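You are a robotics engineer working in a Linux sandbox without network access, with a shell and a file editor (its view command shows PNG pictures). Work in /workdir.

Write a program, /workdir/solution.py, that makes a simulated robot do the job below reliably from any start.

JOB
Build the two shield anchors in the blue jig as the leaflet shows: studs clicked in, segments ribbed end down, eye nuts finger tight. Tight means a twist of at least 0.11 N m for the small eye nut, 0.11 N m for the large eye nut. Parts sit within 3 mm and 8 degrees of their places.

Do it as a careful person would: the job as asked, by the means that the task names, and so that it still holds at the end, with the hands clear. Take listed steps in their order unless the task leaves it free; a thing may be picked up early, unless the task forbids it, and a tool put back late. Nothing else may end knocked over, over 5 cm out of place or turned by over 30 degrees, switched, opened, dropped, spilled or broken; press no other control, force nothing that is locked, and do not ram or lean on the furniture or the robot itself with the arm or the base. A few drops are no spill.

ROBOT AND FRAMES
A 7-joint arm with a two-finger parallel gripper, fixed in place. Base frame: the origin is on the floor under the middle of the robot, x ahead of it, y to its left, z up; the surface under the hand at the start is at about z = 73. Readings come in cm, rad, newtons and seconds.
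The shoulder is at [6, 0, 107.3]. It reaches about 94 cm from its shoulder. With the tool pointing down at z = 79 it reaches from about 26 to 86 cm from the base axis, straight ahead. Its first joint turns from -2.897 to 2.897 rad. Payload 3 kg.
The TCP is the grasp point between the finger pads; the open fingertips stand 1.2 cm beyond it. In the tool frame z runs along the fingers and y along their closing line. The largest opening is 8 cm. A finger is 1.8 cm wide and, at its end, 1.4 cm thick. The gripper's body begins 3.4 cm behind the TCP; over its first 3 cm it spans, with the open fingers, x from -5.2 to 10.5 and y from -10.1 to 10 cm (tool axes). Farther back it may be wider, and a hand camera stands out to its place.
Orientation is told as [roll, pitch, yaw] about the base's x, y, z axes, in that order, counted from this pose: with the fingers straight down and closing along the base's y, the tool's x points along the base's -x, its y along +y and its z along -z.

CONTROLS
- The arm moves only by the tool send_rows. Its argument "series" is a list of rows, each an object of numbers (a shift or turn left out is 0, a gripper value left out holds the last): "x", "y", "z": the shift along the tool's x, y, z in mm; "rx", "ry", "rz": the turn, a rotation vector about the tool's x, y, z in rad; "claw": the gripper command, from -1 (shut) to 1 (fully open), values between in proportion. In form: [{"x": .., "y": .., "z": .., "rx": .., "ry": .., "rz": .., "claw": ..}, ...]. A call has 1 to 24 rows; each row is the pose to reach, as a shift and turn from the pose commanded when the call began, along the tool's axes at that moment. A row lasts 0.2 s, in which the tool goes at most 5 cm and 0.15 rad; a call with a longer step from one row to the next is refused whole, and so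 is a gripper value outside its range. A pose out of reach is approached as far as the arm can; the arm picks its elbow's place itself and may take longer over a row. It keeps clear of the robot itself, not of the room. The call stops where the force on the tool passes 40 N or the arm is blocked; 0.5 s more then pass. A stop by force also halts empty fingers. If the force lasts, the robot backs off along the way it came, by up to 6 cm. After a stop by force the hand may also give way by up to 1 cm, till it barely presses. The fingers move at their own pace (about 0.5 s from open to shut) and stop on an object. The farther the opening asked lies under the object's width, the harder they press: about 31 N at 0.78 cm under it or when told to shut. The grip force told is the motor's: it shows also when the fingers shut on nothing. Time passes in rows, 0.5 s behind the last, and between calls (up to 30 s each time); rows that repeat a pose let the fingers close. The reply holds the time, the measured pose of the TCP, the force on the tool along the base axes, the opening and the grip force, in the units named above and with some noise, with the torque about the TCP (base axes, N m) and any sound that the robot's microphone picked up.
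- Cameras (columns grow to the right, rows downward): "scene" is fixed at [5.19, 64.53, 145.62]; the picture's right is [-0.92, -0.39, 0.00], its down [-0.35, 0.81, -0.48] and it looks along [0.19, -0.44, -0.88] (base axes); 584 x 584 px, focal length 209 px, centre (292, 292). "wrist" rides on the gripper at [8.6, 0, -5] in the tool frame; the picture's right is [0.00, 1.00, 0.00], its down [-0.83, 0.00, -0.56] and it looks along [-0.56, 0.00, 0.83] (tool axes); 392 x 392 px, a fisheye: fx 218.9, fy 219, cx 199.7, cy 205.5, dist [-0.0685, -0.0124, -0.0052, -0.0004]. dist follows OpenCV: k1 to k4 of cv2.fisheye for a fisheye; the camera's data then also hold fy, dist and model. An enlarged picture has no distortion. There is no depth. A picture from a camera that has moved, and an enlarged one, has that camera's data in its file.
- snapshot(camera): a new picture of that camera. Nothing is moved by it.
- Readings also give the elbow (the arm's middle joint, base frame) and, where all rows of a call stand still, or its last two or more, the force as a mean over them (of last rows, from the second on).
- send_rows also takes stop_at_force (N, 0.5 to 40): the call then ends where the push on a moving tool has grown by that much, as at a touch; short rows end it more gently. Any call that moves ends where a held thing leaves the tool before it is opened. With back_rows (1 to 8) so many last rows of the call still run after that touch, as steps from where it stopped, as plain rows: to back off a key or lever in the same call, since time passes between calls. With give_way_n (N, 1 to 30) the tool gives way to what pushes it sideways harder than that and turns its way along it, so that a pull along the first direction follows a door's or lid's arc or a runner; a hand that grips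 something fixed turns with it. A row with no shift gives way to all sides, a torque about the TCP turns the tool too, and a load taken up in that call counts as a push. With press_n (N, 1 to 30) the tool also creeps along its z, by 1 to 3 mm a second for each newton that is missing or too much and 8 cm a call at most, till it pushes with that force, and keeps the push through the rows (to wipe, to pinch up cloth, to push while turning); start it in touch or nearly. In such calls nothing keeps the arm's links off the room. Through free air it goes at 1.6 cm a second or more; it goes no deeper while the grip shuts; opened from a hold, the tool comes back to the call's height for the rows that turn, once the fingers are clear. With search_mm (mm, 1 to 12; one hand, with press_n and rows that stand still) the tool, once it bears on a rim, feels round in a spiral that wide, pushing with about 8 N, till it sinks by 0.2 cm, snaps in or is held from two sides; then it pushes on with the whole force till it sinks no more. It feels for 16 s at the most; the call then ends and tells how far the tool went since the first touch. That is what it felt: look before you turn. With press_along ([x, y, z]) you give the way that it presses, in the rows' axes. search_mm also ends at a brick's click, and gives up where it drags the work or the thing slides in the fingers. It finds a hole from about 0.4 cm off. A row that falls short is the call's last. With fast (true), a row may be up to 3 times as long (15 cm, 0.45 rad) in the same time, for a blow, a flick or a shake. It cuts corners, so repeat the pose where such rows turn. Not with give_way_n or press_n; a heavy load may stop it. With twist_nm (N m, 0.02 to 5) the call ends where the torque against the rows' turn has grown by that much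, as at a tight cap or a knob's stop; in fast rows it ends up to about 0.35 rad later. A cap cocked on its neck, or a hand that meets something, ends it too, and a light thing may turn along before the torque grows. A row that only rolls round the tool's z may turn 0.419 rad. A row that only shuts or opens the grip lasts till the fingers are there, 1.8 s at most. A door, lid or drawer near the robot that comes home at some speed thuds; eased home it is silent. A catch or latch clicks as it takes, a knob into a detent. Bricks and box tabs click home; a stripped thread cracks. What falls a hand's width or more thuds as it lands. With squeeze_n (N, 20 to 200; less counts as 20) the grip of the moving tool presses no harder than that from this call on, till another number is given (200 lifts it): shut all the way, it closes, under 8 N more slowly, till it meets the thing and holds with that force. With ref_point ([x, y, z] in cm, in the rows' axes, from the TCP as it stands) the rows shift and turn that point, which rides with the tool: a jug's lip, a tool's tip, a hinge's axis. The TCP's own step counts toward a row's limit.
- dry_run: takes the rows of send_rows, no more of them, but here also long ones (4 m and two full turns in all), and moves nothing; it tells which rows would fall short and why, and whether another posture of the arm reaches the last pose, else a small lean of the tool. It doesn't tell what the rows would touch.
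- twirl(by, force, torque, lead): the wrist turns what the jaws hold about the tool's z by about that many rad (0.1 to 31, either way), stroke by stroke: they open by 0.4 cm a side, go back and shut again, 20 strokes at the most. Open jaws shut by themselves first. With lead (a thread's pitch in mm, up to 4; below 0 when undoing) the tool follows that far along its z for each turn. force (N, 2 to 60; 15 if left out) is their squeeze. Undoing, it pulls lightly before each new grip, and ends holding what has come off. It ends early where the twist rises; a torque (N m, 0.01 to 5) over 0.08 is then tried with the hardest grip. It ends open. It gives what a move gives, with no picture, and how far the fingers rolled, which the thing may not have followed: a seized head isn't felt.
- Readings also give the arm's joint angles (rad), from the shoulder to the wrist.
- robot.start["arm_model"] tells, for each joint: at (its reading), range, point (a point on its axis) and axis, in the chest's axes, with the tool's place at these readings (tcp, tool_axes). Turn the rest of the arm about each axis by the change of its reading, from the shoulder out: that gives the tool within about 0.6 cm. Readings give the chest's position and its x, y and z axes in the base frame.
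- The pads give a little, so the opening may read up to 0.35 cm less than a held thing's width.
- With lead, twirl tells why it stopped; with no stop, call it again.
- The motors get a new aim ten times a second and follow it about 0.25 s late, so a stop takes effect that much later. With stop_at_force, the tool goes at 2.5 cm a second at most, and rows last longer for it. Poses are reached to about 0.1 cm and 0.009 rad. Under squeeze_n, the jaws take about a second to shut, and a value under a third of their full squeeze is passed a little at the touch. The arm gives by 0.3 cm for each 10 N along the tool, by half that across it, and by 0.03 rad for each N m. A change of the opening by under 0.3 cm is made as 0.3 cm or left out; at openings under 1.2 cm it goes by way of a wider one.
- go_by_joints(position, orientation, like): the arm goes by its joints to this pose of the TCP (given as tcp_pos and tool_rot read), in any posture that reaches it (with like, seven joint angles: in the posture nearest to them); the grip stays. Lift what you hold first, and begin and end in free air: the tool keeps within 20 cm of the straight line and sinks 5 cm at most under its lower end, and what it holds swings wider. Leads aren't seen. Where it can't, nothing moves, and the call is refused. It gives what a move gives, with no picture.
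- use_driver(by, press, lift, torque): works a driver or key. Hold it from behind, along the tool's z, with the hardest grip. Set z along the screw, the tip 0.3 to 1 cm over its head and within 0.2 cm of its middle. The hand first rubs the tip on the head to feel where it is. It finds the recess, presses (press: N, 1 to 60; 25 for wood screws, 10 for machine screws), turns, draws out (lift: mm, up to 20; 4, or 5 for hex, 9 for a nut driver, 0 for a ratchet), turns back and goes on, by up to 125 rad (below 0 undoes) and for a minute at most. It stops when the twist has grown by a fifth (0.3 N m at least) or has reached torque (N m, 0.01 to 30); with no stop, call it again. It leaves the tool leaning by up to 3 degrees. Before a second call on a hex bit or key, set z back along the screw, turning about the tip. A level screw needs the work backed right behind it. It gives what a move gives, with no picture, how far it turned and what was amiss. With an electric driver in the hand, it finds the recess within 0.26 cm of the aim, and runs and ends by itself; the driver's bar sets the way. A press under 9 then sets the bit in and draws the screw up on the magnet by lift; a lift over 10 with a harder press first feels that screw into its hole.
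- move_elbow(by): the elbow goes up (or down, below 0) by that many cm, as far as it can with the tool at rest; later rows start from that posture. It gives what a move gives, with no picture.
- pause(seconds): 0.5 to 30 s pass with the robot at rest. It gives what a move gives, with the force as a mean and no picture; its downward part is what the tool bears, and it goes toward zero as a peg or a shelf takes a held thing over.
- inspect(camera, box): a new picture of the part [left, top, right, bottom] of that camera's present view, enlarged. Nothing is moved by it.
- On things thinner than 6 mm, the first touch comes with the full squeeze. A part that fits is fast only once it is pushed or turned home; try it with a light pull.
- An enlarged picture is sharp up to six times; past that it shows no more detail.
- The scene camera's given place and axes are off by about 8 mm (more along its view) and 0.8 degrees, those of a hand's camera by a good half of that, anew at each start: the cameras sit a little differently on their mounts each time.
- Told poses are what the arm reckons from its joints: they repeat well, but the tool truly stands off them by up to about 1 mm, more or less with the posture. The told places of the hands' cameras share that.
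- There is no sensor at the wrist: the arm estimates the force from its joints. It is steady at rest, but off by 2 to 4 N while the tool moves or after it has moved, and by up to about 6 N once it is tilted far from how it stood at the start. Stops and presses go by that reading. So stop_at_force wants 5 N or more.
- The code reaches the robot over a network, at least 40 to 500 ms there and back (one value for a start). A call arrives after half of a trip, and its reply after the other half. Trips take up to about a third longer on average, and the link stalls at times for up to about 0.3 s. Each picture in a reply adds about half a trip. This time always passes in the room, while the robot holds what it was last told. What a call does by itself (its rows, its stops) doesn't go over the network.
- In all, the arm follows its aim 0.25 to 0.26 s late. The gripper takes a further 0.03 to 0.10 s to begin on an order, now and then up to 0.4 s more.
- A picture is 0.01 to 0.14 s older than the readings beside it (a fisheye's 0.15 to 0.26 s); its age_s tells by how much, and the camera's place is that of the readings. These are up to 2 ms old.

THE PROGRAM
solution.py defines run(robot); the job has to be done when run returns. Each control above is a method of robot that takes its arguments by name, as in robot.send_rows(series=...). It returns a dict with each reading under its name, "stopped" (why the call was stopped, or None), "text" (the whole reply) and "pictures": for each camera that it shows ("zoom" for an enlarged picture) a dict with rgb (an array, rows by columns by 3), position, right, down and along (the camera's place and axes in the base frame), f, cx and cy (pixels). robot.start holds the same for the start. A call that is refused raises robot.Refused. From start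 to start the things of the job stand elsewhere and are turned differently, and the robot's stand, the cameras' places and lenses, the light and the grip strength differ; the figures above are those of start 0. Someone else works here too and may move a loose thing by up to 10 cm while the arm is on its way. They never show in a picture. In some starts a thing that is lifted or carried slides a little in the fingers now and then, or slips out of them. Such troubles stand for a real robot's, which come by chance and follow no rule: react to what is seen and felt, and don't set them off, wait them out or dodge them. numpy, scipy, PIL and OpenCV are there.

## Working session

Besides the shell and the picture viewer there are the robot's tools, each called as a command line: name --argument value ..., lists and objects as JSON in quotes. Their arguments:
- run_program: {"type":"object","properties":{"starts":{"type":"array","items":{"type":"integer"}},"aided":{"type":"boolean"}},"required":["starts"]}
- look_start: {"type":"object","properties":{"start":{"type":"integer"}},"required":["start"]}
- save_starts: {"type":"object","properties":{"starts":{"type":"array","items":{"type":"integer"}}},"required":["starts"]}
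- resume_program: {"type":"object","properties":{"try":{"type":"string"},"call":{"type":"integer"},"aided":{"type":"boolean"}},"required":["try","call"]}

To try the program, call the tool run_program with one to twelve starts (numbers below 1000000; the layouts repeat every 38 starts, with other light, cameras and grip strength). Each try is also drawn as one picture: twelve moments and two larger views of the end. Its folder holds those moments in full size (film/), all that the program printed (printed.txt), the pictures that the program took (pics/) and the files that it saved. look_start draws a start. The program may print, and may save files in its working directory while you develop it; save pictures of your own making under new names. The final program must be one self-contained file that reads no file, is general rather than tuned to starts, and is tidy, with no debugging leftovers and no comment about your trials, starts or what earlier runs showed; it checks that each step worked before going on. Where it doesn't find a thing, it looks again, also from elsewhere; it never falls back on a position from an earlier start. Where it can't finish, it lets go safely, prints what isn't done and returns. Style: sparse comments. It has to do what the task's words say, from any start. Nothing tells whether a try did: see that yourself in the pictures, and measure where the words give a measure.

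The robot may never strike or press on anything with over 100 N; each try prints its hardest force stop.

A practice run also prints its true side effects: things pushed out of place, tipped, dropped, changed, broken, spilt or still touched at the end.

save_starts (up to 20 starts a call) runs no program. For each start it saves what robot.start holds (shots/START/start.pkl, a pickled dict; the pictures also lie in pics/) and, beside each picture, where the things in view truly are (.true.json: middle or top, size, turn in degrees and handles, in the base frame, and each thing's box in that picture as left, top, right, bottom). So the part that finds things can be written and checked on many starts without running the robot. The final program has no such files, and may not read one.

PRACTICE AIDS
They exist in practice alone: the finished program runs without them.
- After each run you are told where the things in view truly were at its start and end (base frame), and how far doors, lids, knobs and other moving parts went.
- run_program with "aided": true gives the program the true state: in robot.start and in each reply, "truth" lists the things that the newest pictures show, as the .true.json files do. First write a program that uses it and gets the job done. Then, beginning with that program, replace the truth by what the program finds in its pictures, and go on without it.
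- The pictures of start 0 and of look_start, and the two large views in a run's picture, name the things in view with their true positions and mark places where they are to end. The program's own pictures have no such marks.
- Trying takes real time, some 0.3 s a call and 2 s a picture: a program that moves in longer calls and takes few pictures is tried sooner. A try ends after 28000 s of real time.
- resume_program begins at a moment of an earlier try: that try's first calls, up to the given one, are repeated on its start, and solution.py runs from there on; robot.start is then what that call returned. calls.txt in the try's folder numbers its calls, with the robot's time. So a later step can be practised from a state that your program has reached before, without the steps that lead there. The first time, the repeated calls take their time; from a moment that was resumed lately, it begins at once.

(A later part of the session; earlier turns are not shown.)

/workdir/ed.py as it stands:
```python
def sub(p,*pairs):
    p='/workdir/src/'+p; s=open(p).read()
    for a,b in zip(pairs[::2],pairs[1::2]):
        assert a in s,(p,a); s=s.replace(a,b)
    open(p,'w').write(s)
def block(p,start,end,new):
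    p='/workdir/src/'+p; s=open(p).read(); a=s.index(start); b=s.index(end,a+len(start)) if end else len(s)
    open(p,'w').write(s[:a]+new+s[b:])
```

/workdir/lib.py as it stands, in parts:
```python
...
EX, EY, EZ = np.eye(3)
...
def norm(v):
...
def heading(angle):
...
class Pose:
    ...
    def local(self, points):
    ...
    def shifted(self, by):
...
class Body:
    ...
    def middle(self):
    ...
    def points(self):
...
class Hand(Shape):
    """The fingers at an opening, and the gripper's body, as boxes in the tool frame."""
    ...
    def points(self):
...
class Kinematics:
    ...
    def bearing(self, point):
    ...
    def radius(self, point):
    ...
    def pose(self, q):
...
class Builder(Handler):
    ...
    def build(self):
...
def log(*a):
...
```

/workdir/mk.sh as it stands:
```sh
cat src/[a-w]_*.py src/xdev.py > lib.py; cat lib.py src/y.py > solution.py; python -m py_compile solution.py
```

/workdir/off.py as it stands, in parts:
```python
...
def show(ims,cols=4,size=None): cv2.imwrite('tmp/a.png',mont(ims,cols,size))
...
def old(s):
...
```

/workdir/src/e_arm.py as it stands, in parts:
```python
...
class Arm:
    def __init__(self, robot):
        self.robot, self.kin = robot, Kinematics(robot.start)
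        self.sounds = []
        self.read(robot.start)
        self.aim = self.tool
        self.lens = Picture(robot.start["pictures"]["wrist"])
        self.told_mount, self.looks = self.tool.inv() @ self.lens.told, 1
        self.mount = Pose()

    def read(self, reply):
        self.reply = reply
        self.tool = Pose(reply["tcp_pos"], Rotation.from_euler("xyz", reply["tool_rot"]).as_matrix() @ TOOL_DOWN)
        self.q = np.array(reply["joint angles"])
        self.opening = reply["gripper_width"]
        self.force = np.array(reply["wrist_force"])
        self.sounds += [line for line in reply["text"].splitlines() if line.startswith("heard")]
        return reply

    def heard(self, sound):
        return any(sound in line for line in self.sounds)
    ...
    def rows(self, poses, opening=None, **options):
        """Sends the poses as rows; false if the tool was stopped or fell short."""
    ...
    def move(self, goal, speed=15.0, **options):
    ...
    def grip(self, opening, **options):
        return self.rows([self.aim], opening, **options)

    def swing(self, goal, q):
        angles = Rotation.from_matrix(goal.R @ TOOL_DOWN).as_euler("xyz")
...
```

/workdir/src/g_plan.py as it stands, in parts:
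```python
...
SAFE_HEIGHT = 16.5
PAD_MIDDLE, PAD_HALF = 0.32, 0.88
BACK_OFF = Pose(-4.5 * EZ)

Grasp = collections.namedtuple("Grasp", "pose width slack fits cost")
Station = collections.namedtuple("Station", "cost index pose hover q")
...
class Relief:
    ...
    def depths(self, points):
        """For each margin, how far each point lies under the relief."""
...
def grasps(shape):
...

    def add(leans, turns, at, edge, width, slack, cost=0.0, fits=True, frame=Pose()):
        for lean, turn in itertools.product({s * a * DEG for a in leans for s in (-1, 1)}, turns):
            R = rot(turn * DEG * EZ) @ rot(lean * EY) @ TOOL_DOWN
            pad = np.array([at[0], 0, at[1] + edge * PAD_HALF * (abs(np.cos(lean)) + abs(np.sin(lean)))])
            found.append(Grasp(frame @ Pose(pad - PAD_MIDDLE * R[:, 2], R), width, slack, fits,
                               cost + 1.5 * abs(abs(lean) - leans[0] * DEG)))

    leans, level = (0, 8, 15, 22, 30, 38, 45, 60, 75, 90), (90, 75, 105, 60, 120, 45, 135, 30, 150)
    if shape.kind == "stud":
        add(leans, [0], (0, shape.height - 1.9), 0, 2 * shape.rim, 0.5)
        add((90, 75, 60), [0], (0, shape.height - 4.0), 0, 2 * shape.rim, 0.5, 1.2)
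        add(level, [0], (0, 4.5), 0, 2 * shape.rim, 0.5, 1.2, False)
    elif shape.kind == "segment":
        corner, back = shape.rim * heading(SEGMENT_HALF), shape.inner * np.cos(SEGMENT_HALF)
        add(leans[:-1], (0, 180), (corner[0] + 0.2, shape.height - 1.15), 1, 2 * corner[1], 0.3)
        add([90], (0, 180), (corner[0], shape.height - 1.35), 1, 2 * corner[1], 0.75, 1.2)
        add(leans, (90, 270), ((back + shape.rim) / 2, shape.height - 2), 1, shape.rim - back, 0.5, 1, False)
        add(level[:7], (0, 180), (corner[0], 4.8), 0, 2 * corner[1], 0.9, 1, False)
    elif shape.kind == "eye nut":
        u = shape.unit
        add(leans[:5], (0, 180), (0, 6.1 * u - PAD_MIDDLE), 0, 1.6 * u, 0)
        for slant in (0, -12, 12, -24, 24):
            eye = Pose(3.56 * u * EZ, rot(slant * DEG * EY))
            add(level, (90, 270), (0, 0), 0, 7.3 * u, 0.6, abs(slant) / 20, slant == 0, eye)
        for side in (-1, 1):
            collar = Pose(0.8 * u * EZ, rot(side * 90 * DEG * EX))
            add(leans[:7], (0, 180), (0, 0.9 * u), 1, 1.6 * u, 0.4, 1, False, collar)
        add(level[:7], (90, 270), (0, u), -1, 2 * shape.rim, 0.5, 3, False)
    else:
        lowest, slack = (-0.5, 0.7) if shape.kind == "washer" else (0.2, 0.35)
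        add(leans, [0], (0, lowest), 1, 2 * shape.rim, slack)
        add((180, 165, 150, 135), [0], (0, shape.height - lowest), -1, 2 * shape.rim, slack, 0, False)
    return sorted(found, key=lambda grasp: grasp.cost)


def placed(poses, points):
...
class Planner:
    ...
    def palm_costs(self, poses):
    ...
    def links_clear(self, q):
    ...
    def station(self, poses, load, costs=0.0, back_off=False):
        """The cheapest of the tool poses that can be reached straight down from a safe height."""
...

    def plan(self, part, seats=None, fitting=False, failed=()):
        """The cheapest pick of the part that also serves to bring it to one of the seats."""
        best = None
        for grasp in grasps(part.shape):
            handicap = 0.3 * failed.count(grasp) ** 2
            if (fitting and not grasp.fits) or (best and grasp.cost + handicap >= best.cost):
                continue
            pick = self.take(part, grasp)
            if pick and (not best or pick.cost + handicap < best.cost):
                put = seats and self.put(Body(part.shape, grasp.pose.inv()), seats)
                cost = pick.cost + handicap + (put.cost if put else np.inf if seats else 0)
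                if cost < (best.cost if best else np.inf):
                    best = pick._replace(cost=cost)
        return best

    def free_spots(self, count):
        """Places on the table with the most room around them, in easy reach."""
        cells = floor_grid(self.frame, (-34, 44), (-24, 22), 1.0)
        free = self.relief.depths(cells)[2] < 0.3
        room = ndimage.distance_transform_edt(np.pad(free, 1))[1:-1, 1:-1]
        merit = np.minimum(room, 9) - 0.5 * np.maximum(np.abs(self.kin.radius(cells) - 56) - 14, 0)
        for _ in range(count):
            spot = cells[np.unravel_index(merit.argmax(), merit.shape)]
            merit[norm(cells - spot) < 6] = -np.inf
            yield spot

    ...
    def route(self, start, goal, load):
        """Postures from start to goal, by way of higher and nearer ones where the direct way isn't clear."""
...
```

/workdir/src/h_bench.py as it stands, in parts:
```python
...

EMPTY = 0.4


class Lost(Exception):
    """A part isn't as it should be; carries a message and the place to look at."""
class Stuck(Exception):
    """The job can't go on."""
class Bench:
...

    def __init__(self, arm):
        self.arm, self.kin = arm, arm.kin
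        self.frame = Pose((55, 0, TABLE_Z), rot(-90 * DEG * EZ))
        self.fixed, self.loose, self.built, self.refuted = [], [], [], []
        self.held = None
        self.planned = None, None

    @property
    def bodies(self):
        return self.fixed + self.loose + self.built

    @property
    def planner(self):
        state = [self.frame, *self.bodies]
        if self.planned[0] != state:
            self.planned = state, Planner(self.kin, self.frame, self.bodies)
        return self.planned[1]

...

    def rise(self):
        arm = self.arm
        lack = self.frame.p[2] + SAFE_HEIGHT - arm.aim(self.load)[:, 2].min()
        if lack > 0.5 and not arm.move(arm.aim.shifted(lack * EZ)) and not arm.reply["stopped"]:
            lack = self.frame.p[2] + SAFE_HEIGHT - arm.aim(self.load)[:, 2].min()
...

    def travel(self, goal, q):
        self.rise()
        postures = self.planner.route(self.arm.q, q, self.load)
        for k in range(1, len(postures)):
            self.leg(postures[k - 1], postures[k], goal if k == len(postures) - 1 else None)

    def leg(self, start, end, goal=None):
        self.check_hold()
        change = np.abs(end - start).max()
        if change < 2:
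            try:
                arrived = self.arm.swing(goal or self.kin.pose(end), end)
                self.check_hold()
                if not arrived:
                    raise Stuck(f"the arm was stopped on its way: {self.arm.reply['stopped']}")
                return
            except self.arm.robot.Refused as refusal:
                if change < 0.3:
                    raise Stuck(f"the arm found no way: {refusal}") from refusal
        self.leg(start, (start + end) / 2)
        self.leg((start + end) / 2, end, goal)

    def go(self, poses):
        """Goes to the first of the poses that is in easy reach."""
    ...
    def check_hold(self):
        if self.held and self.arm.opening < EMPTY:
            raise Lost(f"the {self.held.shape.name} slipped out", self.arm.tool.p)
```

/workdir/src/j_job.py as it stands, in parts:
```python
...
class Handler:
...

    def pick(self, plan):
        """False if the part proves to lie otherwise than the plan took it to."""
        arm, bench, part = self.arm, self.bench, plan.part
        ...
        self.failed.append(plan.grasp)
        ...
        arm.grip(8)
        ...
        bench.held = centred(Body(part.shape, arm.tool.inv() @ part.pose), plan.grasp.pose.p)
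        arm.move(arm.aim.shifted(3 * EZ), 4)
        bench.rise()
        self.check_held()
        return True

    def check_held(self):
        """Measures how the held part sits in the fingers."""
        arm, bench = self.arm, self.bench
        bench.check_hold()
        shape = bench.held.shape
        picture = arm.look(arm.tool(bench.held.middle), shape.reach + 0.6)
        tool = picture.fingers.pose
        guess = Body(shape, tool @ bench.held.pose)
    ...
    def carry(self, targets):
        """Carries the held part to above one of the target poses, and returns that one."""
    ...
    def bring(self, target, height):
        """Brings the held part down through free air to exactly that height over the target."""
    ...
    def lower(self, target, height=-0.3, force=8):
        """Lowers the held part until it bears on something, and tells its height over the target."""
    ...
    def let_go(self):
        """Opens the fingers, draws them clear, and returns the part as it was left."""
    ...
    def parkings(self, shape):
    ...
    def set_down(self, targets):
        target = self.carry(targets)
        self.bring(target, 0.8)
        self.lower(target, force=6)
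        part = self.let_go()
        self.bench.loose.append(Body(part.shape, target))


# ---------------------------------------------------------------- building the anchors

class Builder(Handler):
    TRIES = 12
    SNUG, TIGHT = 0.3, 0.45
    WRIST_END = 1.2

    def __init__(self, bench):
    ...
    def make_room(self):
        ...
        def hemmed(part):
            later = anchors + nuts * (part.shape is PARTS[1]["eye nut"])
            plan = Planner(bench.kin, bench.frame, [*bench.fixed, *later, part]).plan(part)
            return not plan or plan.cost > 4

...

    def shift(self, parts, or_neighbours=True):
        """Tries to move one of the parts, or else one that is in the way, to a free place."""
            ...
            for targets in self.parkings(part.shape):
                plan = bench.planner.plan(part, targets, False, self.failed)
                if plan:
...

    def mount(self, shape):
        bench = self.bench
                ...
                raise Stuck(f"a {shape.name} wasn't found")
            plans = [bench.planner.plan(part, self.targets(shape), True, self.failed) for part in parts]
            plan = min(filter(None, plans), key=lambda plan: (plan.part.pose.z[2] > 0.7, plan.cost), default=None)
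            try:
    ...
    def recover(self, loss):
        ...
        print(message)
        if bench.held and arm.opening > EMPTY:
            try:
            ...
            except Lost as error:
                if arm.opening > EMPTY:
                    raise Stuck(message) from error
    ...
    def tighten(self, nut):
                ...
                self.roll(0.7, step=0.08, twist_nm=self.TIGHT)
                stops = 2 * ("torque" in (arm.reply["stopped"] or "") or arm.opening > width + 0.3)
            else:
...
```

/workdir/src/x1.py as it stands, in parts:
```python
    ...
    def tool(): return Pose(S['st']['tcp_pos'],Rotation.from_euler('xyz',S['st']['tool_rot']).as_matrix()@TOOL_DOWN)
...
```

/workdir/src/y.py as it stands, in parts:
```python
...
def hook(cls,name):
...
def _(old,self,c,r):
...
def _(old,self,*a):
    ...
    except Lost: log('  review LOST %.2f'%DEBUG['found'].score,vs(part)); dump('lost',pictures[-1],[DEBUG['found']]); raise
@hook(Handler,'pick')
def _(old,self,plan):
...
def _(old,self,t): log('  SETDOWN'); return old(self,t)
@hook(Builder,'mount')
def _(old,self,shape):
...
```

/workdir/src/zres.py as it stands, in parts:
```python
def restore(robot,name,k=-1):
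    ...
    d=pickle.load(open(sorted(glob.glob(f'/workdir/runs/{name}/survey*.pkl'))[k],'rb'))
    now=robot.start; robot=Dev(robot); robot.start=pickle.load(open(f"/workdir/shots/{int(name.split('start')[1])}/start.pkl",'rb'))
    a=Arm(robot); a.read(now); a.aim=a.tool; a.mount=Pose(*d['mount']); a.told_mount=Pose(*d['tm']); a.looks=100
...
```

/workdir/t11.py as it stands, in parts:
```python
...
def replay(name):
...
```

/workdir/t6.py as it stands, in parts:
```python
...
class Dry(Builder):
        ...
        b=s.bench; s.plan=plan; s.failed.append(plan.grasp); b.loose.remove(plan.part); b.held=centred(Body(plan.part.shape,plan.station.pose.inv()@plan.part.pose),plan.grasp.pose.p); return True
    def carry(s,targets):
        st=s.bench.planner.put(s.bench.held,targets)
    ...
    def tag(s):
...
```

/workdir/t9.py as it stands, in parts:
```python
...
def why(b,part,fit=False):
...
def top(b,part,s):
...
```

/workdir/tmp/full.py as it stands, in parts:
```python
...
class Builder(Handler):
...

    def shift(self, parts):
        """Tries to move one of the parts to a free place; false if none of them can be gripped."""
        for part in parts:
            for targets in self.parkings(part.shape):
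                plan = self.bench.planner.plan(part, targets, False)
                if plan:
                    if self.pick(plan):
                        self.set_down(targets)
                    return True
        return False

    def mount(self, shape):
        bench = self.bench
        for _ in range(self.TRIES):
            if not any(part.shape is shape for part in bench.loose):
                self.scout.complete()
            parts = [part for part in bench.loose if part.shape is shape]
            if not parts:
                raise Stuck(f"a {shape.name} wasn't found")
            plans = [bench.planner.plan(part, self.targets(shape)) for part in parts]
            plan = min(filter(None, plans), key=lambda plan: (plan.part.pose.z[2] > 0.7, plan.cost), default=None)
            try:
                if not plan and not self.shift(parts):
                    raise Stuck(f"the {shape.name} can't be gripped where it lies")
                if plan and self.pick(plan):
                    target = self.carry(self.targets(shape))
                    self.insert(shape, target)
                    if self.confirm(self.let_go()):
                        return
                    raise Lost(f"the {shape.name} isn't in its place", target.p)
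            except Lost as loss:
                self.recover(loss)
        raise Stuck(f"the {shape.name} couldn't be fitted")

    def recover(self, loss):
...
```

```bash
cd /workdir && grep -B13 -A1 -E "held thing left|passed its limit|thud" runs/0[23]*/texts.txt | grep -E "# |gripper_width|stopp|thud|tcp_pos" | cut -c1-190
```

```text
runs/022_start7/texts.txt-# 368 go_by_joints {'position': [61.18120411525888, 37.35382753901355, 90.80533385397942], 'orientation': [0.0009237266892774265, -0.006817951182362281, 1.567883265
runs/022_start7/texts.txt-tcp_pos: [59.96, 38.84, 90.82]
runs/022_start7/texts.txt-gripper_width: 0.0
runs/022_start7/texts.txt:heard: thud
runs/022_start7/texts.txt:stopped: the held thing left the tool; the commanded pose is now the measured one
runs/022_start7/texts.txt-# 369 send_rows {'rows': 1, 'last': {'x': 0.0, 'y': 0.0, 'z': 0.0, 'rx': 0.0, 'ry': 0.0, 'rz': 0.0, 'claw': 1.0}} 
runs/023_start4/texts.txt-# 343 send_rows {'rows': 4, 'last': {'x': -7.765, 'y': 0.0, 'z': -28.978, 'rx': 0.0, 'ry': 0.0, 'rz': 0.0}} 
runs/023_start4/texts.txt-tcp_pos: [85.99, 24.3, 84.55]
runs/023_start4/texts.txt-gripper_width: 0.84
runs/023_start4/texts.txt:stopped in row 4: the held thing left the tool; the commanded pose is now the measured one
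runs/023_start4/texts.txt-# 344 send_rows {'rows': 5, 'last': {'x': -34.708, 'y': 0.53, 'z': -132.602, 'rx': 0.0, 'ry': 0.0, 'rz': 0.0}} 
runs/023_start7/texts.txt-# 357 go_by_joints {'position': [44.31772732352418, 38.476456837328286, 96.93706926729953], 'orientation': [0.01435646877118879, 0.002226590542918183, 2.87798439301
runs/023_start7/texts.txt-tcp_pos: [43.12, 44.05, 97.23]
runs/023_start7/texts.txt-gripper_width: 0.14
runs/023_start7/texts.txt:heard: thud
runs/023_start7/texts.txt:stopped: the held thing left the tool; the commanded pose is now the measured one
runs/023_start7/texts.txt-# 358 send_rows {'rows': 1, 'last': {'x': 0.0, 'y': 0.0, 'z': 0.0, 'rx': 0.0, 'ry': 0.0, 'rz': 0.0, 'claw': 1.0}} 
runs/023_start7/texts.txt-# 418 go_by_joints {'position': [27.537763696101134, 66.05991907170525, 90.69262046594314], 'orientation': [-1.1546319456101628e-14, 1.3988810110276972e-14, -2.2699
runs/023_start7/texts.txt-tcp_pos: [28.97, 64.52, 91.03]
runs/023_start7/texts.txt-gripper_width: 8.01
runs/023_start7/texts.txt:stopped: the force on the tool passed its limit at 40 N (the readings are from after the stop); the commanded pose is now the measured one
runs/023_start7/texts.txt-# 419 go_by_joints {'position': [42.70012343829549, 48.293859623139355, 101.05924449472964], 'orientation': [0.07623228128798298, 0.04067287444543366, 2.15895567140
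runs/030_start0/texts.txt-# 480 send_rows {'rows': 4, 'last': {'x': -0.0, 'y': 0.0, 'z': -30.0, 'rx': 0.0, 'ry': 0.0, 'rz': 0.0}} 
runs/030_start0/texts.txt-tcp_pos: [51.04, 38.03, 77.31]
runs/030_start0/texts.txt-gripper_width: 0.0
runs/030_start0/texts.txt:stopped in row 4: the held thing left the tool; the commanded pose is now the measured one
runs/030_start0/texts.txt-# 481 send_rows {'rows': 5, 'last': {'x': -0.271, 'y': 0.271, 'z': -135.455, 'rx': 0.0, 'ry': 0.0, 'rz': 0.0}} 
runs/030_start0/texts.txt-# 644 send_rows {'rows': 9, 'last': {'x': 20.054, 'y': -37.525, 'z': 136.144, 'rx': -0.001, 'ry': 0.004, 'rz': 0.005}} 
runs/030_start0/texts.txt-tcp_pos: [44.91, 33.05, 82.03]
runs/030_start0/texts.txt-gripper_width: 0.0
runs/030_start0/texts.txt:stopped in row 8: the held thing left the tool; the commanded pose is now the measured one
runs/030_start0/texts.txt-# 645 send_rows {'rows': 4, 'last': {'x': -12.974, 'y': 24.207, 'z': -87.466, 'rx': 0.0, 'ry': 0.0, 'rz': 0.0}} 
runs/030_start20/texts.txt-# 550 send_rows {'rows': 5, 'last': {'x': -0.0, 'y': -0.0, 'z': -123.321, 'rx': 0.0, 'ry': 0.0, 'rz': 0.0}} 
runs/030_start20/texts.txt-tcp_pos: [68.17, 23.63, 90.73]
runs/030_start20/texts.txt-gripper_width: 0.0
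runs/030_start20/texts.txt:heard: thud
runs/030_start20/texts.txt:stopped in row 5: the held thing left the tool; the commanded pose is now the measured one
runs/030_start20/texts.txt-# 551 send_rows {'rows': 1, 'last': {'x': 0.0, 'y': 0.0, 'z': 0.0, 'rx': 0.0, 'ry': 0.0, 'rz': 0.0, 'claw': 1.0}} 
runs/030_start20/texts.txt-# 635 send_rows {'rows': 5, 'last': {'x': -37.72, 'y': 10.107, 'z': -129.314, 'rx': 0.0, 'ry': 0.0, 'rz': 0.0}} 
runs/030_start20/texts.txt-tcp_pos: [29.26, 45.57, 86.15]
runs/030_start20/texts.txt-gripper_width: 0.0
runs/030_start20/texts.txt:stopped in row 4: the held thing left the tool; the commanded pose is now the measured one
runs/030_start20/texts.txt-# 636 send_rows {'rows': 2, 'last': {'x': -13.085, 'y': 3.692, 'z': -46.051, 'rx': 0.0, 'ry': 0.0, 'rz': 0.0}} 
runs/030_start8/texts.txt-gripper_width: 1.56
runs/030_start8/texts.txt:stopped in row 4: the force on the tool passed its limit at 41 N (the readings are from after the stop); the commanded pose is now the measured one
runs/030_start8/texts.txt-# 166 send_rows {'rows': 1, 'last': {'x': 0.0, 'y': 0.0, 'z': 0.0, 'rx': 0.0, 'ry': 0.0, 'rz': 0.0, 'claw': -0.21}} 
runs/030_start8/texts.txt-gripper_width: 1.97
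runs/030_start8/texts.txt:stopped in row 4: the force on the tool passed its limit at 41 N (the readings are from after the stop); the commanded pose is now the measured one
runs/030_start8/texts.txt-# 193 send_rows {'rows': 1, 'last': {'x': 0.0, 'y': 0.0, 'z': 0.0, 'rx': 0.0, 'ry': 0.0, 'rz': 0.0, 'claw': -0.107}} 
```

```bash
cd /workdir && python - <<'E'
from ed import *
sub('e_arm.py',"        self.sounds = []\n","        self.sounds, self.slipped = [], False\n",
"""        return reply

    def heard""","""        self.slipped |= self.stopped_by("left the tool")
        return reply

    def stopped_by(self, cause):
        return cause in (self.reply["stopped"] or "")

    @property
    def empty(self):
        return self.slipped or self.opening < 0.4

    def heard""",
"""        return self.rows([self.aim], opening, **options)
""","""        self.rows([self.aim], opening, **options)
        self.slipped = False
""")
sub('h_bench.py',"EMPTY = 0.4\n\n\n","","self.arm.opening < EMPTY","self.arm.empty")
block('h_bench.py',"    def travel(","    def go(","""    def travel(self, goal, q):
        for extra in (0, 8):
            self.rise(extra)
            postures = self.planner.route(self.arm.q, q, self.load)
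            if all(self.leg(start, end, goal if end is q else None) for start, end in zip(postures, postures[1:])):
                return
        raise Stuck(f"the arm was stopped on its way: {self.arm.reply['stopped']}")

    def leg(self, start, end, goal=None):
        self.check_hold()
        change = np.abs(end - start).max()
        if change < 2:
            try:
                arrived = self.arm.swing(goal or self.kin.pose(end), end)
                self.check_hold()
                return arrived
            except self.arm.robot.Refused as refusal:
                if change < 0.3:
                    raise Stuck(f"the arm found no way: {refusal}") from refusal
        return self.leg(start, (start + end) / 2) and self.leg((start + end) / 2, end, goal)

""")
block('h_bench.py',"    def rise(","    def travel(","""    def rise(self, extra=0):
        arm = self.arm
        for inward in (0, 0.4):
            lack = self.frame.p[2] + SAFE_HEIGHT + extra - arm.aim(self.load)[:, 2].min()
            way = lack * (EZ - inward * heading(self.kin.bearing(arm.aim.p)))
            if lack < 0.5 or arm.move(arm.aim.shifted(way)) or arm.reply["stopped"]:
                return

""")
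sub('j_job.py',"bench.held and arm.opening > EMPTY","bench.held and not arm.empty","if arm.opening > EMPTY:","if not arm.empty:",
'"torque" in (arm.reply["stopped"] or "")','arm.stopped_by("torque")')

sub('g_plan.py','"pose width slack fits cost"','"pose width slack use cost"',
"BACK_OFF = Pose(-4.5 * EZ)\n","BACK_OFF = Pose(-4.5 * EZ)\nDRAG, CARRY, FIT = range(3)\n",
"cost=0.0, fits=True, frame","cost=0.0, use=FIT, frame","width, slack, fits,","width, slack, use,",
"0.5, 1.2, False)","0.5, 1.2, CARRY)",
"""        add(leans, (90, 270), ((back + shape.rim) / 2, shape.height - 2), 1, shape.rim - back, 0.5, 1, False)
""","""        for skew in (0, -12, 12):
            add(leans, (90 + skew, 270 + skew), ((back + shape.rim) / 2, shape.height - 2), 1,
                shape.rim - back + abs(skew) / 100, 0.5, 1 + abs(skew) / 6, CARRY)
""","0.9, 1, False)","0.9, 1, CARRY)","slant == 0, eye)","CARRY if slant else FIT, eye)","1, False, collar)","1, CARRY, collar)",
"add(level[:7], (90, 270), (0, u), -1, 2 * shape.rim, 0.5, 3, False)","add((*level, 165), (90, 270), (0, u), -1, 2 * shape.rim, 0.5, 3, DRAG if shape.size else CARRY)",
"slack, 0, False)","slack, 0, CARRY)",
"seats=None, fitting=False, failed=()","seats=None, use=CARRY, failed=()","(fitting and not grasp.fits)","grasp.use < use",
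"    def free_spots(","""    def drags(self, pick):
        \"\"\"Level shifts along which the gripped part and the hand stay clear, those toward the robot first.\"\"\"
        start = pick.station.pose
        load = np.r_[start.local(pick.part.points[::3]), Hand(pick.grasp.width).points]
        shifts = [length * heading(k * np.pi / 8) for k in range(16) for length in (3, 6, 9)]
        for shift in sorted(shifts, key=lambda shift: abs(self.kin.radius(start.p + shift) - 56)):
            way = [start.shifted(part * shift + 0.4 * EZ) for part in np.linspace(0.2, 1, 9)]
            q, strain = self.kin.postures(way)
            if self.relief.depths(placed(way, load))[0].max() < 0 and self.links_clear(q).all():
                if np.isfinite(strain + self.palm_costs(way)).all():
                    yield shift

    def free_spots(""")
sub('j_job.py','''    def pick(self, plan):
        """False''','''    def seize(self, plan):
        """False''',"""        arm.move(arm.aim.shifted(3 * EZ), 4)
        bench.rise()
        self.check_held()
        return True
""","""        return True

    def pick(self, plan):
        if self.seize(plan):
            self.arm.move(self.arm.aim.shifted(3 * EZ), 4)
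            self.bench.rise()
            self.check_held()
        return bool(self.bench.held)
""","""        self.bring(target, 0.8)
        self.lower(target, force=6)
        part = self.let_go()
        self.bench.loose.append(Body(part.shape, target))
""","""        self.bring(target, 0.8)
        self.lay(target)

    def drag(self, shift):
        arm = self.arm
        arm.move(arm.aim.shifted(0.5 * EZ), 2)
        arm.move(arm.aim.shifted(shift), stop_at_force=10)
        self.lay(arm.tool.shifted(-0.5 * EZ) @ self.bench.held.pose)

    def lay(self, target):
        self.lower(target, force=6)
        self.bench.loose.append(Body(self.let_go().shape, target))
""","plan(part, targets, False, self.failed)","plan(part, targets, CARRY, self.failed)","self.targets(shape), True, self.failed","self.targets(shape), FIT, self.failed")
block('j_job.py',"    def shift(","    def mount(",'''    def shift(self, parts):
        """Tries to move one of the parts, or else one that is in its way, to a handier place."""
        return any(way(part) for way in (self.lift_away, self.clear_around, self.drag_away) for part in parts)

    def lift_away(self, part):
        planner = self.bench.planner
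        for targets in self.parkings(part.shape) if planner.plan(part) else []:
            plan = planner.plan(part, targets, CARRY, self.failed)
            if plan:
                if self.pick(plan):
                    self.set_down(targets)
                    self.failed.pop()
                return True
        return False

    def clear_around(self, part):
        bench = self.bench
        others = [other for other in bench.loose if 0 < norm(other.middle - part.middle) < 14]
        others.sort(key=lambda other: norm(other.middle - part.middle) - 2 * other.middle[2])
        return bench.planner_with([*bench.built, part]).plan(part) and any(map(self.lift_away, others))

    def drag_away(self, part):
        bench = self.bench
        plan = bench.planner.plan(part, None, DRAG, self.failed)
        others = [other for other in bench.loose + bench.built if other is not part]
        for shift in bench.planner_with(others).drags(plan) if plan else []:
            moved = Body(part.shape, part.pose.shifted(shift))
            if bench.planner_with([*others, moved]).plan(moved):
                if self.seize(plan):
                    self.drag(shift)
                return True
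        return False

''')
sub('j_job.py',"Planner(bench.kin, bench.frame, [*bench.fixed, *later, part])","bench.planner_with([*later, part])")
sub('h_bench.py',"""    @property
    def planner(self):""","""    def planner_with(self, parts):
        return Planner(self.kin, self.frame, self.fixed + parts)

    @property
    def planner(self):""","state, Planner(self.kin, self.frame, self.bodies)","state, self.planner_with(self.loose + self.built)")
sub('y.py',"@hook(Handler,'pick')","@hook(Handler,'seize')","@hook(Builder,'mount')","@hook(Handler,'drag')\ndef _(old,self,t): log('  DRAG',t); return old(self,t)\n@hook(Builder,'mount')")
s=open('t6.py').read().replace("    def carry(s,","    seize=pick\n    def drag(s,by):\n        s.out.append('DRAG:'+s.tag()+str(by.round())); s.t=s.plan.part.pose.shifted(by); s.bench.loose.append(s.let_go())\n    def carry(s,"); open('t6.py','w').write(s)
E
./mk.sh; time (python t11.py 030_start24 & python t11.py 023_start18; wait)
```

```text
023_start18 18 [] []
    RE:sseg4.4 RE:Lseg1.9 RE:Lseg2.8 !!the large segment can't be gripped where it lies a large segment wasn't found
030_start24 39 [] []
    DRAG:Leye5.3[-6.  6.  0.] RE:Leye3.5
real	0m54.217s
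user	1m31.919s
sys	0m0.409s
```

```bash
cd /workdir && cat > t13.py <<'E'
from t9 import *
ims=[]
for n,name in(('023_start18','large segment'),):
    R,b=bench(n,0); b.loose=R.T
    ps=[x for x in b.loose if x.shape.name==name]
    p=max(ps,key=lambda x:b.kin.radius(x.middle))
    b.loose=[x for x in b.loose if x is p or x.shape.kind not in('stud','segment')]
    print(n,b.frame.local(p.middle),b.kin.radius(p.middle),b.frame.local(b.kin.shoulder),b.frame.R.T@p.pose.R,why(b,p)); ims.append(top(b,p,n))
    print(b.frame.local(b.fixed[-1].pose.p),b.frame.local(b.fixed[-2].pose.p),b.frame.R.T@b.fixed[-2].pose.R,b.fixed[-2].score)
show(ims,2)
E
python t13.py
```

```text
023_start18 [27.635 16.327  4.387] 86.44911419696561 [ -2.354 -64.873  34.052] [[ 0.743  0.669 -0.001]
 [-0.669  0.743 -0.004]
 [-0.002  0.003  1.   ]] {'reach': 65, 'palm': 72, 'ok': 29, 'links': 2}
[-46.723   1.317  21.82 ] [ 5.401 20.544  0.819] [[ 0.999 -0.025  0.047]
 [ 0.054  0.515 -0.856]
 [-0.003  0.857  0.515]] 0.4486683592359197
```

View /workdir/tmp/a.png

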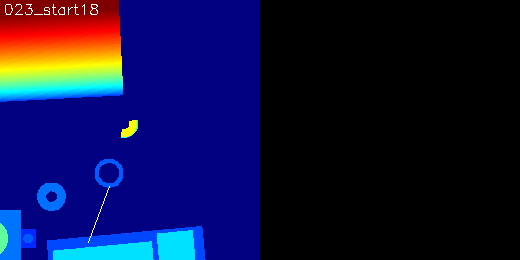

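```bash
cd /workdir && cat > t13.py <<'E'
from t11 import *
ims=[]
R,b=replay(sys.argv[1]); B=Dry(b); B.out=[]; B.scout.find_jig=B.scout.complete=lambda:0
def doubt(p,w):
    print(B.out,p.shape.name,b.frame.local(p.middle),b.kin.radius(p.middle),b.frame.R.T@p.pose.R,why(b,p)); show([top(b,p,'')],1); sys.exit()
B.doubt=doubt
print([(x.shape.name,b.frame.local(x.middle).round(1).tolist(),(b.frame.R.T@x.pose.R).round(1).tolist()) for x in b.loose if x.shape.name=='large segment'])
B.build()
E
python t13.py 023_start18
```

```text
023_start18 18 [] []
[('large segment', [27.7, 16.4, 4.4], [[0.7, 0.7, -0.0], [-0.7, 0.7, -0.0], [-0.0, 0.0, 1.0]]), ('large segment', [2.6, -10.3, 0.6], [[0.0, -0.4, -0.9], [-0.1, -0.9, 0.4], [-1.0, 0.0, -0.0]]), ('large segment', [11.3, -9.6, 0.6], [[-0.0, 0.2, -1.0], [-0.0, 1.0, 0.2], [1.0, 0.0, -0.0]])]
['RE:sseg4.4', 'RE:Lseg1.9', 'RE:Lseg2.8'] large segment [  2.588 -10.254   0.626] 54.71852120700463 [[ 0.027 -0.402 -0.915]
 [-0.061 -0.915  0.4  ]
 [-0.998  0.044 -0.049]] {'finger': 18, 'palm': 16}
```

View /workdir/tmp/a.png

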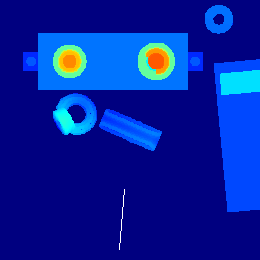

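```bash
cd /workdir && python - <<'E'
from ed import *
sub('g_plan.py',"""        add(level[:7], (0, 180), (corner[0], 4.8), 0, 2 * corner[1], 0.9, 1, CARRY)
""","""        for height, cost in ((4.8, 1), (1.7, 1.6), (shape.height - 1.5, 1.6)):
            add(level[:7], (0, 180), (corner[0], height), 0, 2 * corner[1], 0.9, cost, CARRY)
""")
E
./mk.sh; time (python t11.py 030_start22 030_start8 & python t11.py 023_start18 023_start7; wait)
```

```text
023_start18 19 [] []
030_start22 25 [] [('small eye nut', 0.74, 0.25)]
    RE:Lseg7.2 RE:sseg4.4 RE:Lseg1.9 RE:Lseg2.8 RE:Lseg1.2 RE:seye3.6
023_start7 18 [] []
   
    RE:sseg1.0 Lseg3.8 RE:Leye2.0
030_start8 45 [] [('large eye nut', 0.81, 0.31), ('large band', 0.84, 0.37), ('small ferrule', 0.69, 0.28), ('small band', 0.68, 0.25)]
    DRAG:Leye4.2[-8. -3.  0.]
real	1m39.739s
user	2m59.437s
sys	0m0.703s
```

```bash
cd /workdir && sed -i "s/{int(name.split('start')\[1\])}/{int(name.split('start')[1])%38}/" src/zres.py
```

```text
(no output)
```

run_program --starts '[46,56,60,62,63,45]' --aided true

```text
start 46: the program ran to its end; ended at 835 s after 701 calls; force stops 1, the hardest at 40 N; side effects: none; picture: runs/032_start46/film.png
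truly, at the start (base frame, cm): small shield segment middle [7.2, 76.5, 77.6], turned -47.0 degrees; small shield segment middle [10.6, 72.9, 77.6], turned -47.0 degrees; small shield segment middle [14.0, 69.3, 77.6], turned -47.0 degrees; small spring band middle [31.9, 65.6, 73.5], turned -86.0 degrees; small shield ferrule middle [45.2, 59.3, 73.6], turned 154.0 degrees; small shield washer middle [11.9, 59.7, 74.8], turned -47.0 degrees; large shield segment middle [25.5, 69.0, 77.3], turned 2.0 degrees; large shield segment middle [43.8, 29.7, 78.2], turned -13.0 degrees; large shield segment middle [55.6, 13.4, 73.6], turned 67.0 degrees; large spring band middle [57.8, 44.8, 73.5], turned 64.0 degrees; large shield ferrule middle [24.1, 42.0, 73.6], turned 102.0 degrees; large shield washer middle [46.9, 21.8, 74.8], turned -63.0 degrees; small cone stud middle [18.0, 64.8, 79.3], turned -47.0 degrees; small eye nut middle [16.7, 44.6, 74.2], turned 60.0 degrees; large cone stud middle [54.3, 24.9, 80.1], turned -63.0 degrees; large eye nut middle [77.6, 36.1, 74.5], turned 132.0 degrees
truly, at the end (base frame, cm): small shield segment middle [28.3, 56.6, 79.7], turned -45.0 degrees; small shield segment middle [27.8, 54.9, 79.7], turned -165.0 degrees; small spring band middle [27.6, 55.8, 80.2], turned -88.0 degrees; small shield washer middle [27.6, 55.8, 83.7], turned -60.0 degrees; large shield segment middle [35.5, 47.0, 80.3], turned 74.0 degrees; large shield segment middle [37.6, 47.5, 80.3], turned -45.0 degrees; large shield segment middle [37.1, 45.4, 80.3], turned -166.0 degrees; large spring band middle [36.8, 46.7, 80.2], turned 78.0 degrees; large shield ferrule middle [36.8, 46.7, 84.2], turned 161.0 degrees; large shield washer middle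 [36.8, 46.7, 84.9], turned -46.0 degrees; small cone stud middle [27.6, 55.9, 79.8], turned -45.0 degrees; small eye nut middle [27.6, 55.9, 86.9], turned -153.0 degrees; large cone stud middle [36.8, 46.7, 80.6], turned -30.0 degrees; large eye nut middle [36.8, 46.7, 88.8], turned 71.0 degrees; small shield parts board middle [7.1, 64.8, 74.3], turned -47.0 degrees
solution.py:1371: UserWarning: Gimbal lock detected. Setting third angle to zero since it is not possible to uniquely determine all angles.
  return self.leg(start, (start + end) / 2) and self.leg((start + end) / 2, end, goal)
Both anchors are built and tight.
real 796 cpu 70 MB 369

start 56: the program ran to its end; ended at 620 s after 548 calls; force stops 2, the hardest at 40 N; side effects: sh band large is still touched; picture: runs/032_start56/film.png
truly, at the start (base frame, cm): small shield segment middle [37.7, 80.8, 77.6], turned -51.0 degrees; small shield segment middle [40.8, 76.9, 77.6], turned -51.0 degrees; small shield segment middle [44.0, 73.1, 77.6], turned -51.0 degrees; small spring band middle [26.0, 57.6, 73.5], turned 142.0 degrees; small shield ferrule middle [30.2, 48.9, 73.6], turned 140.0 degrees; small shield washer middle [41.2, 63.7, 74.8], turned -51.0 degrees; large shield segment middle [48.0, 35.1, 73.6], turned 21.0 degrees; large shield segment middle [54.5, 29.4, 73.6], turned -149.0 degrees; large shield segment middle [84.5, 36.2, 77.3], turned -177.0 degrees; large spring band middle [77.6, 33.8, 73.5], turned 100.0 degrees; large shield ferrule middle [69.0, 37.4, 73.6], turned -32.0 degrees; large shield washer middle [71.0, 12.7, 74.8], turned -40.0 degrees; small cone stud middle [47.7, 68.3, 79.3], turned -51.0 degrees; small eye nut middle [44.0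, 42.4, 74.2], turned 76.0 degrees; large cone stud middle [76.5, 18.6, 80.1], turned -40.0 degrees; large eye nut middle [67.3, 6.0, 75.4], turned -166.0 degrees
truly, at the end (base frame, cm): small shield segment middle [49.1, 47.8, 79.7], turned -165.0 degrees; small shield segment middle [47.8, 49.0, 79.7], turned 75.0 degrees; small spring band middle [48.7, 48.8, 80.2], turned 137.0 degrees; small shield ferrule middle [30.2, 48.9, 73.6], turned 140.0 degrees; small shield washer middle [41.1, 63.8, 74.8], turned -50.0 degrees; large spring band middle [21.0, 51.3, 90.1], turned 138.0 degrees; large shield washer middle [71.0, 12.7, 74.8], turned -40.0 degrees; small eye nut middle [44.0, 42.4, 74.2], turned 76.0 degrees; large eye nut middle [67.3, 6.0, 75.4], turned -166.0 degrees; small shield parts board middle [36.6, 69.1, 74.3], turned -50.0 degrees
the large band didn't go on
Stopped: the large band didn't go on.
Not done: large band not fitted; large washer not fitted; large eye nut not fitted; small washer not fitted; small eye nut not fitted; small ferrule not fitted; large ferrule not fitted; small eye nut not tight; large eye nut not tight
real 567 cpu 64 MB 348

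start 60: the program ran to its end; ended at 1030 s after 971 calls; force stops 1, the hardest at 40 N; side effects: sh eye small on the floor; picture: runs/032_start60/film.png
truly, at the start (base frame, cm): small shield segment middle [28.6, 65.0, 77.6], turned -41.0 degrees; small shield segment middle [32.4, 61.7, 77.6], turned -41.0 degrees; small shield segment middle [36.2, 58.4, 77.6], turned -41.0 degrees; small spring band middle [35.0, 30.8, 73.5], turned 70.0 degrees; small shield ferrule middle [47.8, 46.6, 73.6], turned -91.0 degrees; small shield washer middle [35.1, 48.7, 74.8], turned -41.0 degrees; large shield segment middle [57.8, 18.4, 74.2], turned 177.0 degrees; large shield segment middle [70.2, 18.2, 78.2], turned -46.0 degrees; large shield segment middle [73.7, 14.6, 78.2], turned -46.0 degrees; large spring band middle [40.4, 18.5, 73.5], turned 0.0 degrees; large shield ferrule middle [77.6, 32.6, 73.6], turned -147.0 degrees; large shield washer middle [71.7, 5.0, 74.8], turned -46.0 degrees; small cone stud middle [40.7, 54.4, 79.3], turned -41.0 degrees; small eye nut middle [29.8, 38.5, 74.7], turned -43.0 degrees; large cone stud middle [77.8, 10.2, 80.1], turned -46.0 degrees; large eye nut middle [81.6, 3.2, 74.8], turned 63.0 degrees
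truly, at the end (base frame, cm): small spring band middle [45.3, 38.2, 80.2], turned 105.0 degrees; small shield washer middle [45.3, 38.2, 83.8], turned -59.0 degrees; large shield segment middle [54.8, 27.8, 80.3], turned -165.0 degrees; large shield segment middle [53.3, 29.3, 80.3], turned 75.0 degrees; large spring band middle [54.5, 28.9, 80.2], turned -3.0 degrees; large shield washer middle [54.5, 29.1, 85.0], turned -92.0 degrees; small cone stud middle [45.2, 38.2, 79.8], turned -59.0 degrees; large cone stud middle [54.4, 29.0, 80.6], turned -29.0 degrees; large eye nut middle [81.7, 3.2, 74.8], turned 63.0 degrees; large shield parts board middle [66.8, 10.1, 74.3], turned -46.0 degrees; shield anchor leaflet middle [62.7, 62.3, 86.3], turned -52.0 degrees
the small band has moved
the large washer didn't go on
the large washer didn't go on
the small eye nut isn't in its place
Stopped: a small eye nut wasn't found.
Not done: small eye nut not fitted; large eye nut not fitted; small eye nut not tight; large eye nut not tight
real 997 cpu 152 MB 351

start 62: the program ran to its end; ended at 912 s after 762 calls; force stops 0; side effects: none; picture: runs/032_start62/film.png
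truly, at the start (base frame, cm): small shield segment middle [34.6, 59.1, 77.6], turned -45.0 degrees; small shield segment middle [38.1, 55.6, 77.6], turned -45.0 degrees; small shield segment middle [41.6, 52.0, 77.6], turned -45.0 degrees; small spring band middle [26.6, 29.7, 73.5], turned 6.0 degrees; small shield ferrule middle [30.9, 49.4, 74.5], turned -73.0 degrees; small shield washer middle [39.7, 42.4, 74.8], turned -45.0 degrees; large shield segment middle [70.7, 24.0, 77.3], turned -67.0 degrees; large shield segment middle [77.9, 30.2, 77.3], turned -82.0 degrees; large shield segment middle [75.1, 3.9, 78.2], turned -55.0 degrees; large spring band middle [63.1, 32.0, 73.5], turned 164.0 degrees; large shield ferrule middle [56.3, 16.1, 73.6], turned 3.0 degrees; large shield washer middle [74.4, -3.9, 74.8], turned -50.0 degrees; small cone stud middle [45.8, 47.7, 79.3], turned -45.0 degrees; small eye nut middle [34.7, 34.9, 75.1], turned 45.0 degrees; large cone stud middle [80.8, 0.9, 80.1], turned -50.0 degrees; large eye nut middle [93.5, 10.4, 74.5], turned 136.0 degrees
truly, at the end (base frame, cm): small shield segment middle [49.0, 33.7, 79.7], turned -165.0 degrees; small shield segment middle [49.5, 35.4, 79.7], turned -46.0 degrees; small shield segment middle [47.8, 34.9, 79.7], turned 76.0 degrees; small spring band middle [48.7, 34.7, 80.2], turned -68.0 degrees; small shield ferrule middle [48.8, 34.7, 83.0], turned -88.0 degrees; small shield washer middle [48.8, 34.7, 83.7], turned -60.0 degrees; large shield segment middle [56.7, 25.9, 80.4], turned 72.0 degrees; large shield segment middle [58.2, 24.2, 80.4], turned -168.0 degrees; large shield segment middle [58.9, 26.3, 80.4], turned -48.0 degrees; large spring band middle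 [58.0, 25.5, 80.3], turned 27.0 degrees; large shield ferrule middle [58.0, 25.5, 84.3], turned -16.0 degrees; large shield washer middle [58.0, 25.5, 85.1], turned -18.0 degrees; small cone stud middle [48.8, 34.7, 79.8], turned -45.0 degrees; small eye nut middle [48.8, 34.7, 86.9], turned -111.0 degrees; large cone stud middle [58.0, 25.4, 80.7], turned -30.0 degrees; large eye nut middle [58.0, 25.4, 88.9], turned 13.0 degrees
the small band has moved
Both anchors are built and tight.
real 841 cpu 67 MB 340

start 63: the program ran to its end; ended at 741 s after 816 calls; force stops 0; side effects: none; picture: runs/032_start63/film.png
truly, at the start (base frame, cm): small shield segment middle [42.5, 62.4, 77.6], turned -46.0 degrees; small shield segment middle [46.0, 58.8, 77.6], turned -46.0 degrees; small shield segment middle [49.5, 55.2, 77.6], turned -46.0 degrees; small spring band middle [61.9, 65.9, 73.5], turned 31.0 degrees; small shield ferrule middle [28.5, 39.7, 73.6], turned 4.0 degrees; small shield washer middle [47.5, 45.6, 74.8], turned -46.0 degrees; large shield segment middle [70.2, 34.0, 77.3], turned 124.0 degrees; large shield segment middle [82.7, 22.0, 78.2], turned -30.0 degrees; large shield segment middle [87.7, 0.2, 77.3], turned 34.0 degrees; large spring band middle [66.3, 7.4, 73.5], turned 32.0 degrees; large shield ferrule middle [76.4, 13.1, 74.5], turned -136.0 degrees; large shield washer middle [87.1, 10.4, 74.8], turned -47.0 degrees; small cone stud middle [53.6, 50.8, 79.3], turned -46.0 degrees; small eye nut middle [45.6, 34.8, 74.3], turned -30.0 degrees; large cone stud middle [93.3, 15.5, 80.1], turned -47.0 degrees; large eye nut middle [80.0, 5.3, 75.4], turned -176.0 degrees
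truly, at the end (base frame, cm): small shield segment middle [58.4, 38.5, 79.7], turned 75.0 degrees; small shield segment middle [59.7, 37.1, 79.7], turned -165.0 degrees; small shield segment middle [59.0, 14.5, 73.5], turned -30.0 degrees; small spring band middle [61.9, 65.9, 73.5], turned 31.0 degrees; small shield ferrule middle [28.5, 39.7, 73.6], turned 4.0 degrees; small shield washer middle [47.5, 45.6, 74.8], turned -46.0 degrees; large shield segment middle [70.2, 34.0, 77.3], turned 124.0 degrees; large shield segment middle [82.7, 22.0, 78.2], turned -30.0 degrees; large shield segment middle [87.7, 0.2, 77.3], turned 34.0 degrees; large spring band middle [66.3, 7.4, 73.5], turned 32.0 degrees; large shield ferrule middle [76.4, 13.1, 74.5], turned -136.0 degrees; large shield washer middle [87.1, 10.4, 74.8], turned -47.0 degrees; small cone stud middle [59.4, 38.2, 79.8], turned -60.0 degrees; small eye nut middle [45.6, 34.8, 74.3], turned -29.0 degrees; large cone stud middle [68.6, 29.0, 80.6], turned -28.0 degrees; large eye nut middle [80.0, 5.3, 75.4], turned -176.0 degrees
the small segment slipped out
the small segment has moved
the small segment slipped out
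Stopped: the small segment couldn't be fitted.
Not done: small washer not fitted; large washer not fitted; large segment not fitted; large segment not fitted; large eye nut not fitted; large ferrule not fitted; small eye nut not fitted; large segment not fitted; small band not fitted; large band not fitted; small ferrule not fitted; small segment not fitted; small eye nut not tight; large eye nut not tight
real 829 cpu 250 MB 368

start 45: the program ran to its end; ended at 553 s after 466 calls; force stops 0; side effects: sh ferrule small is still touched; picture: runs/032_start45/film.png
truly, at the start (base frame, cm): small shield segment middle [27.5, 65.9, 77.6], turned -41.0 degrees; small shield segment middle [31.3, 62.7, 77.6], turned -41.0 degrees; small shield segment middle [35.1, 59.4, 77.6], turned -41.0 degrees; small spring band middle [25.9, 29.9, 73.5], turned 104.0 degrees; small shield ferrule middle [39.4, 34.2, 73.6], turned 54.0 degrees; small shield washer middle [34.0, 49.7, 74.8], turned -41.0 degrees; large shield segment middle [61.3, 43.1, 77.3], turned -170.0 degrees; large shield segment middle [64.9, 5.3, 78.2], turned 9.0 degrees; large shield segment middle [83.8, 2.2, 73.6], turned -21.0 degrees; large spring band middle [77.5, 22.9, 73.5], turned 61.0 degrees; large shield ferrule middle [46.8, 21.4, 73.6], turned -6.0 degrees; large shield washer middle [71.8, 6.0, 74.8], turned -45.0 degrees; small cone stud middle [39.6, 55.4, 79.3], turned -41.0 degrees; small eye nut middle [36.8, 26.6, 74.2], turned 86.0 degrees; large cone stud middle [77.8, 11.3, 80.1], turned -45.0 degrees; large eye nut middle [61.8, -6.8, 74.5], turned 11.0 degrees
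truly, at the end (base frame, cm): small shield segment middle [46.0, 38.9, 79.7], turned -45.0 degrees; small shield segment middle [45.5, 37.2, 79.7], turned -165.0 degrees; small shield segment middle [44.3, 38.5, 79.7], turned 75.0 degrees; small spring band middle [45.2, 38.2, 80.2], turned 117.0 degrees; small shield ferrule middle [49.8, 49.2, 90.3], turned 45.0 degrees; small shield washer middle [34.0, 49.7, 74.8], turned -41.0 degrees; large shield segment middle [53.3, 29.3, 80.3], turned 75.0 degrees; large shield segment middle [55.3, 29.9, 80.3], turned -45.0 degrees; large spring band middle [54.4, 29.0, 80.2], turned 77.0 degrees; large shield ferrule middle [46.8, 21.4, 73.6], turned -6.0 degrees; small cone stud middle [45.2, 38.2, 79.8], turned -59.0 degrees; small eye nut middle [36.8, 26.6, 74.2], turned 86.0 degrees; shield anchor leaflet middle [69.9, 54.1, 86.3], turned -47.0 degrees; small shield parts board middle [28.7, 54.2, 74.3], turned -41.0 degrees
the small ferrule didn't go on
Stopped: the small ferrule didn't go on.
Not done: small ferrule not fitted; large washer not fitted; small washer not fitted; small eye nut not fitted; large ferrule not fitted; large eye nut not fitted; small eye nut not tight; large eye nut not tight
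real 523 cpu 65 MB 366
```

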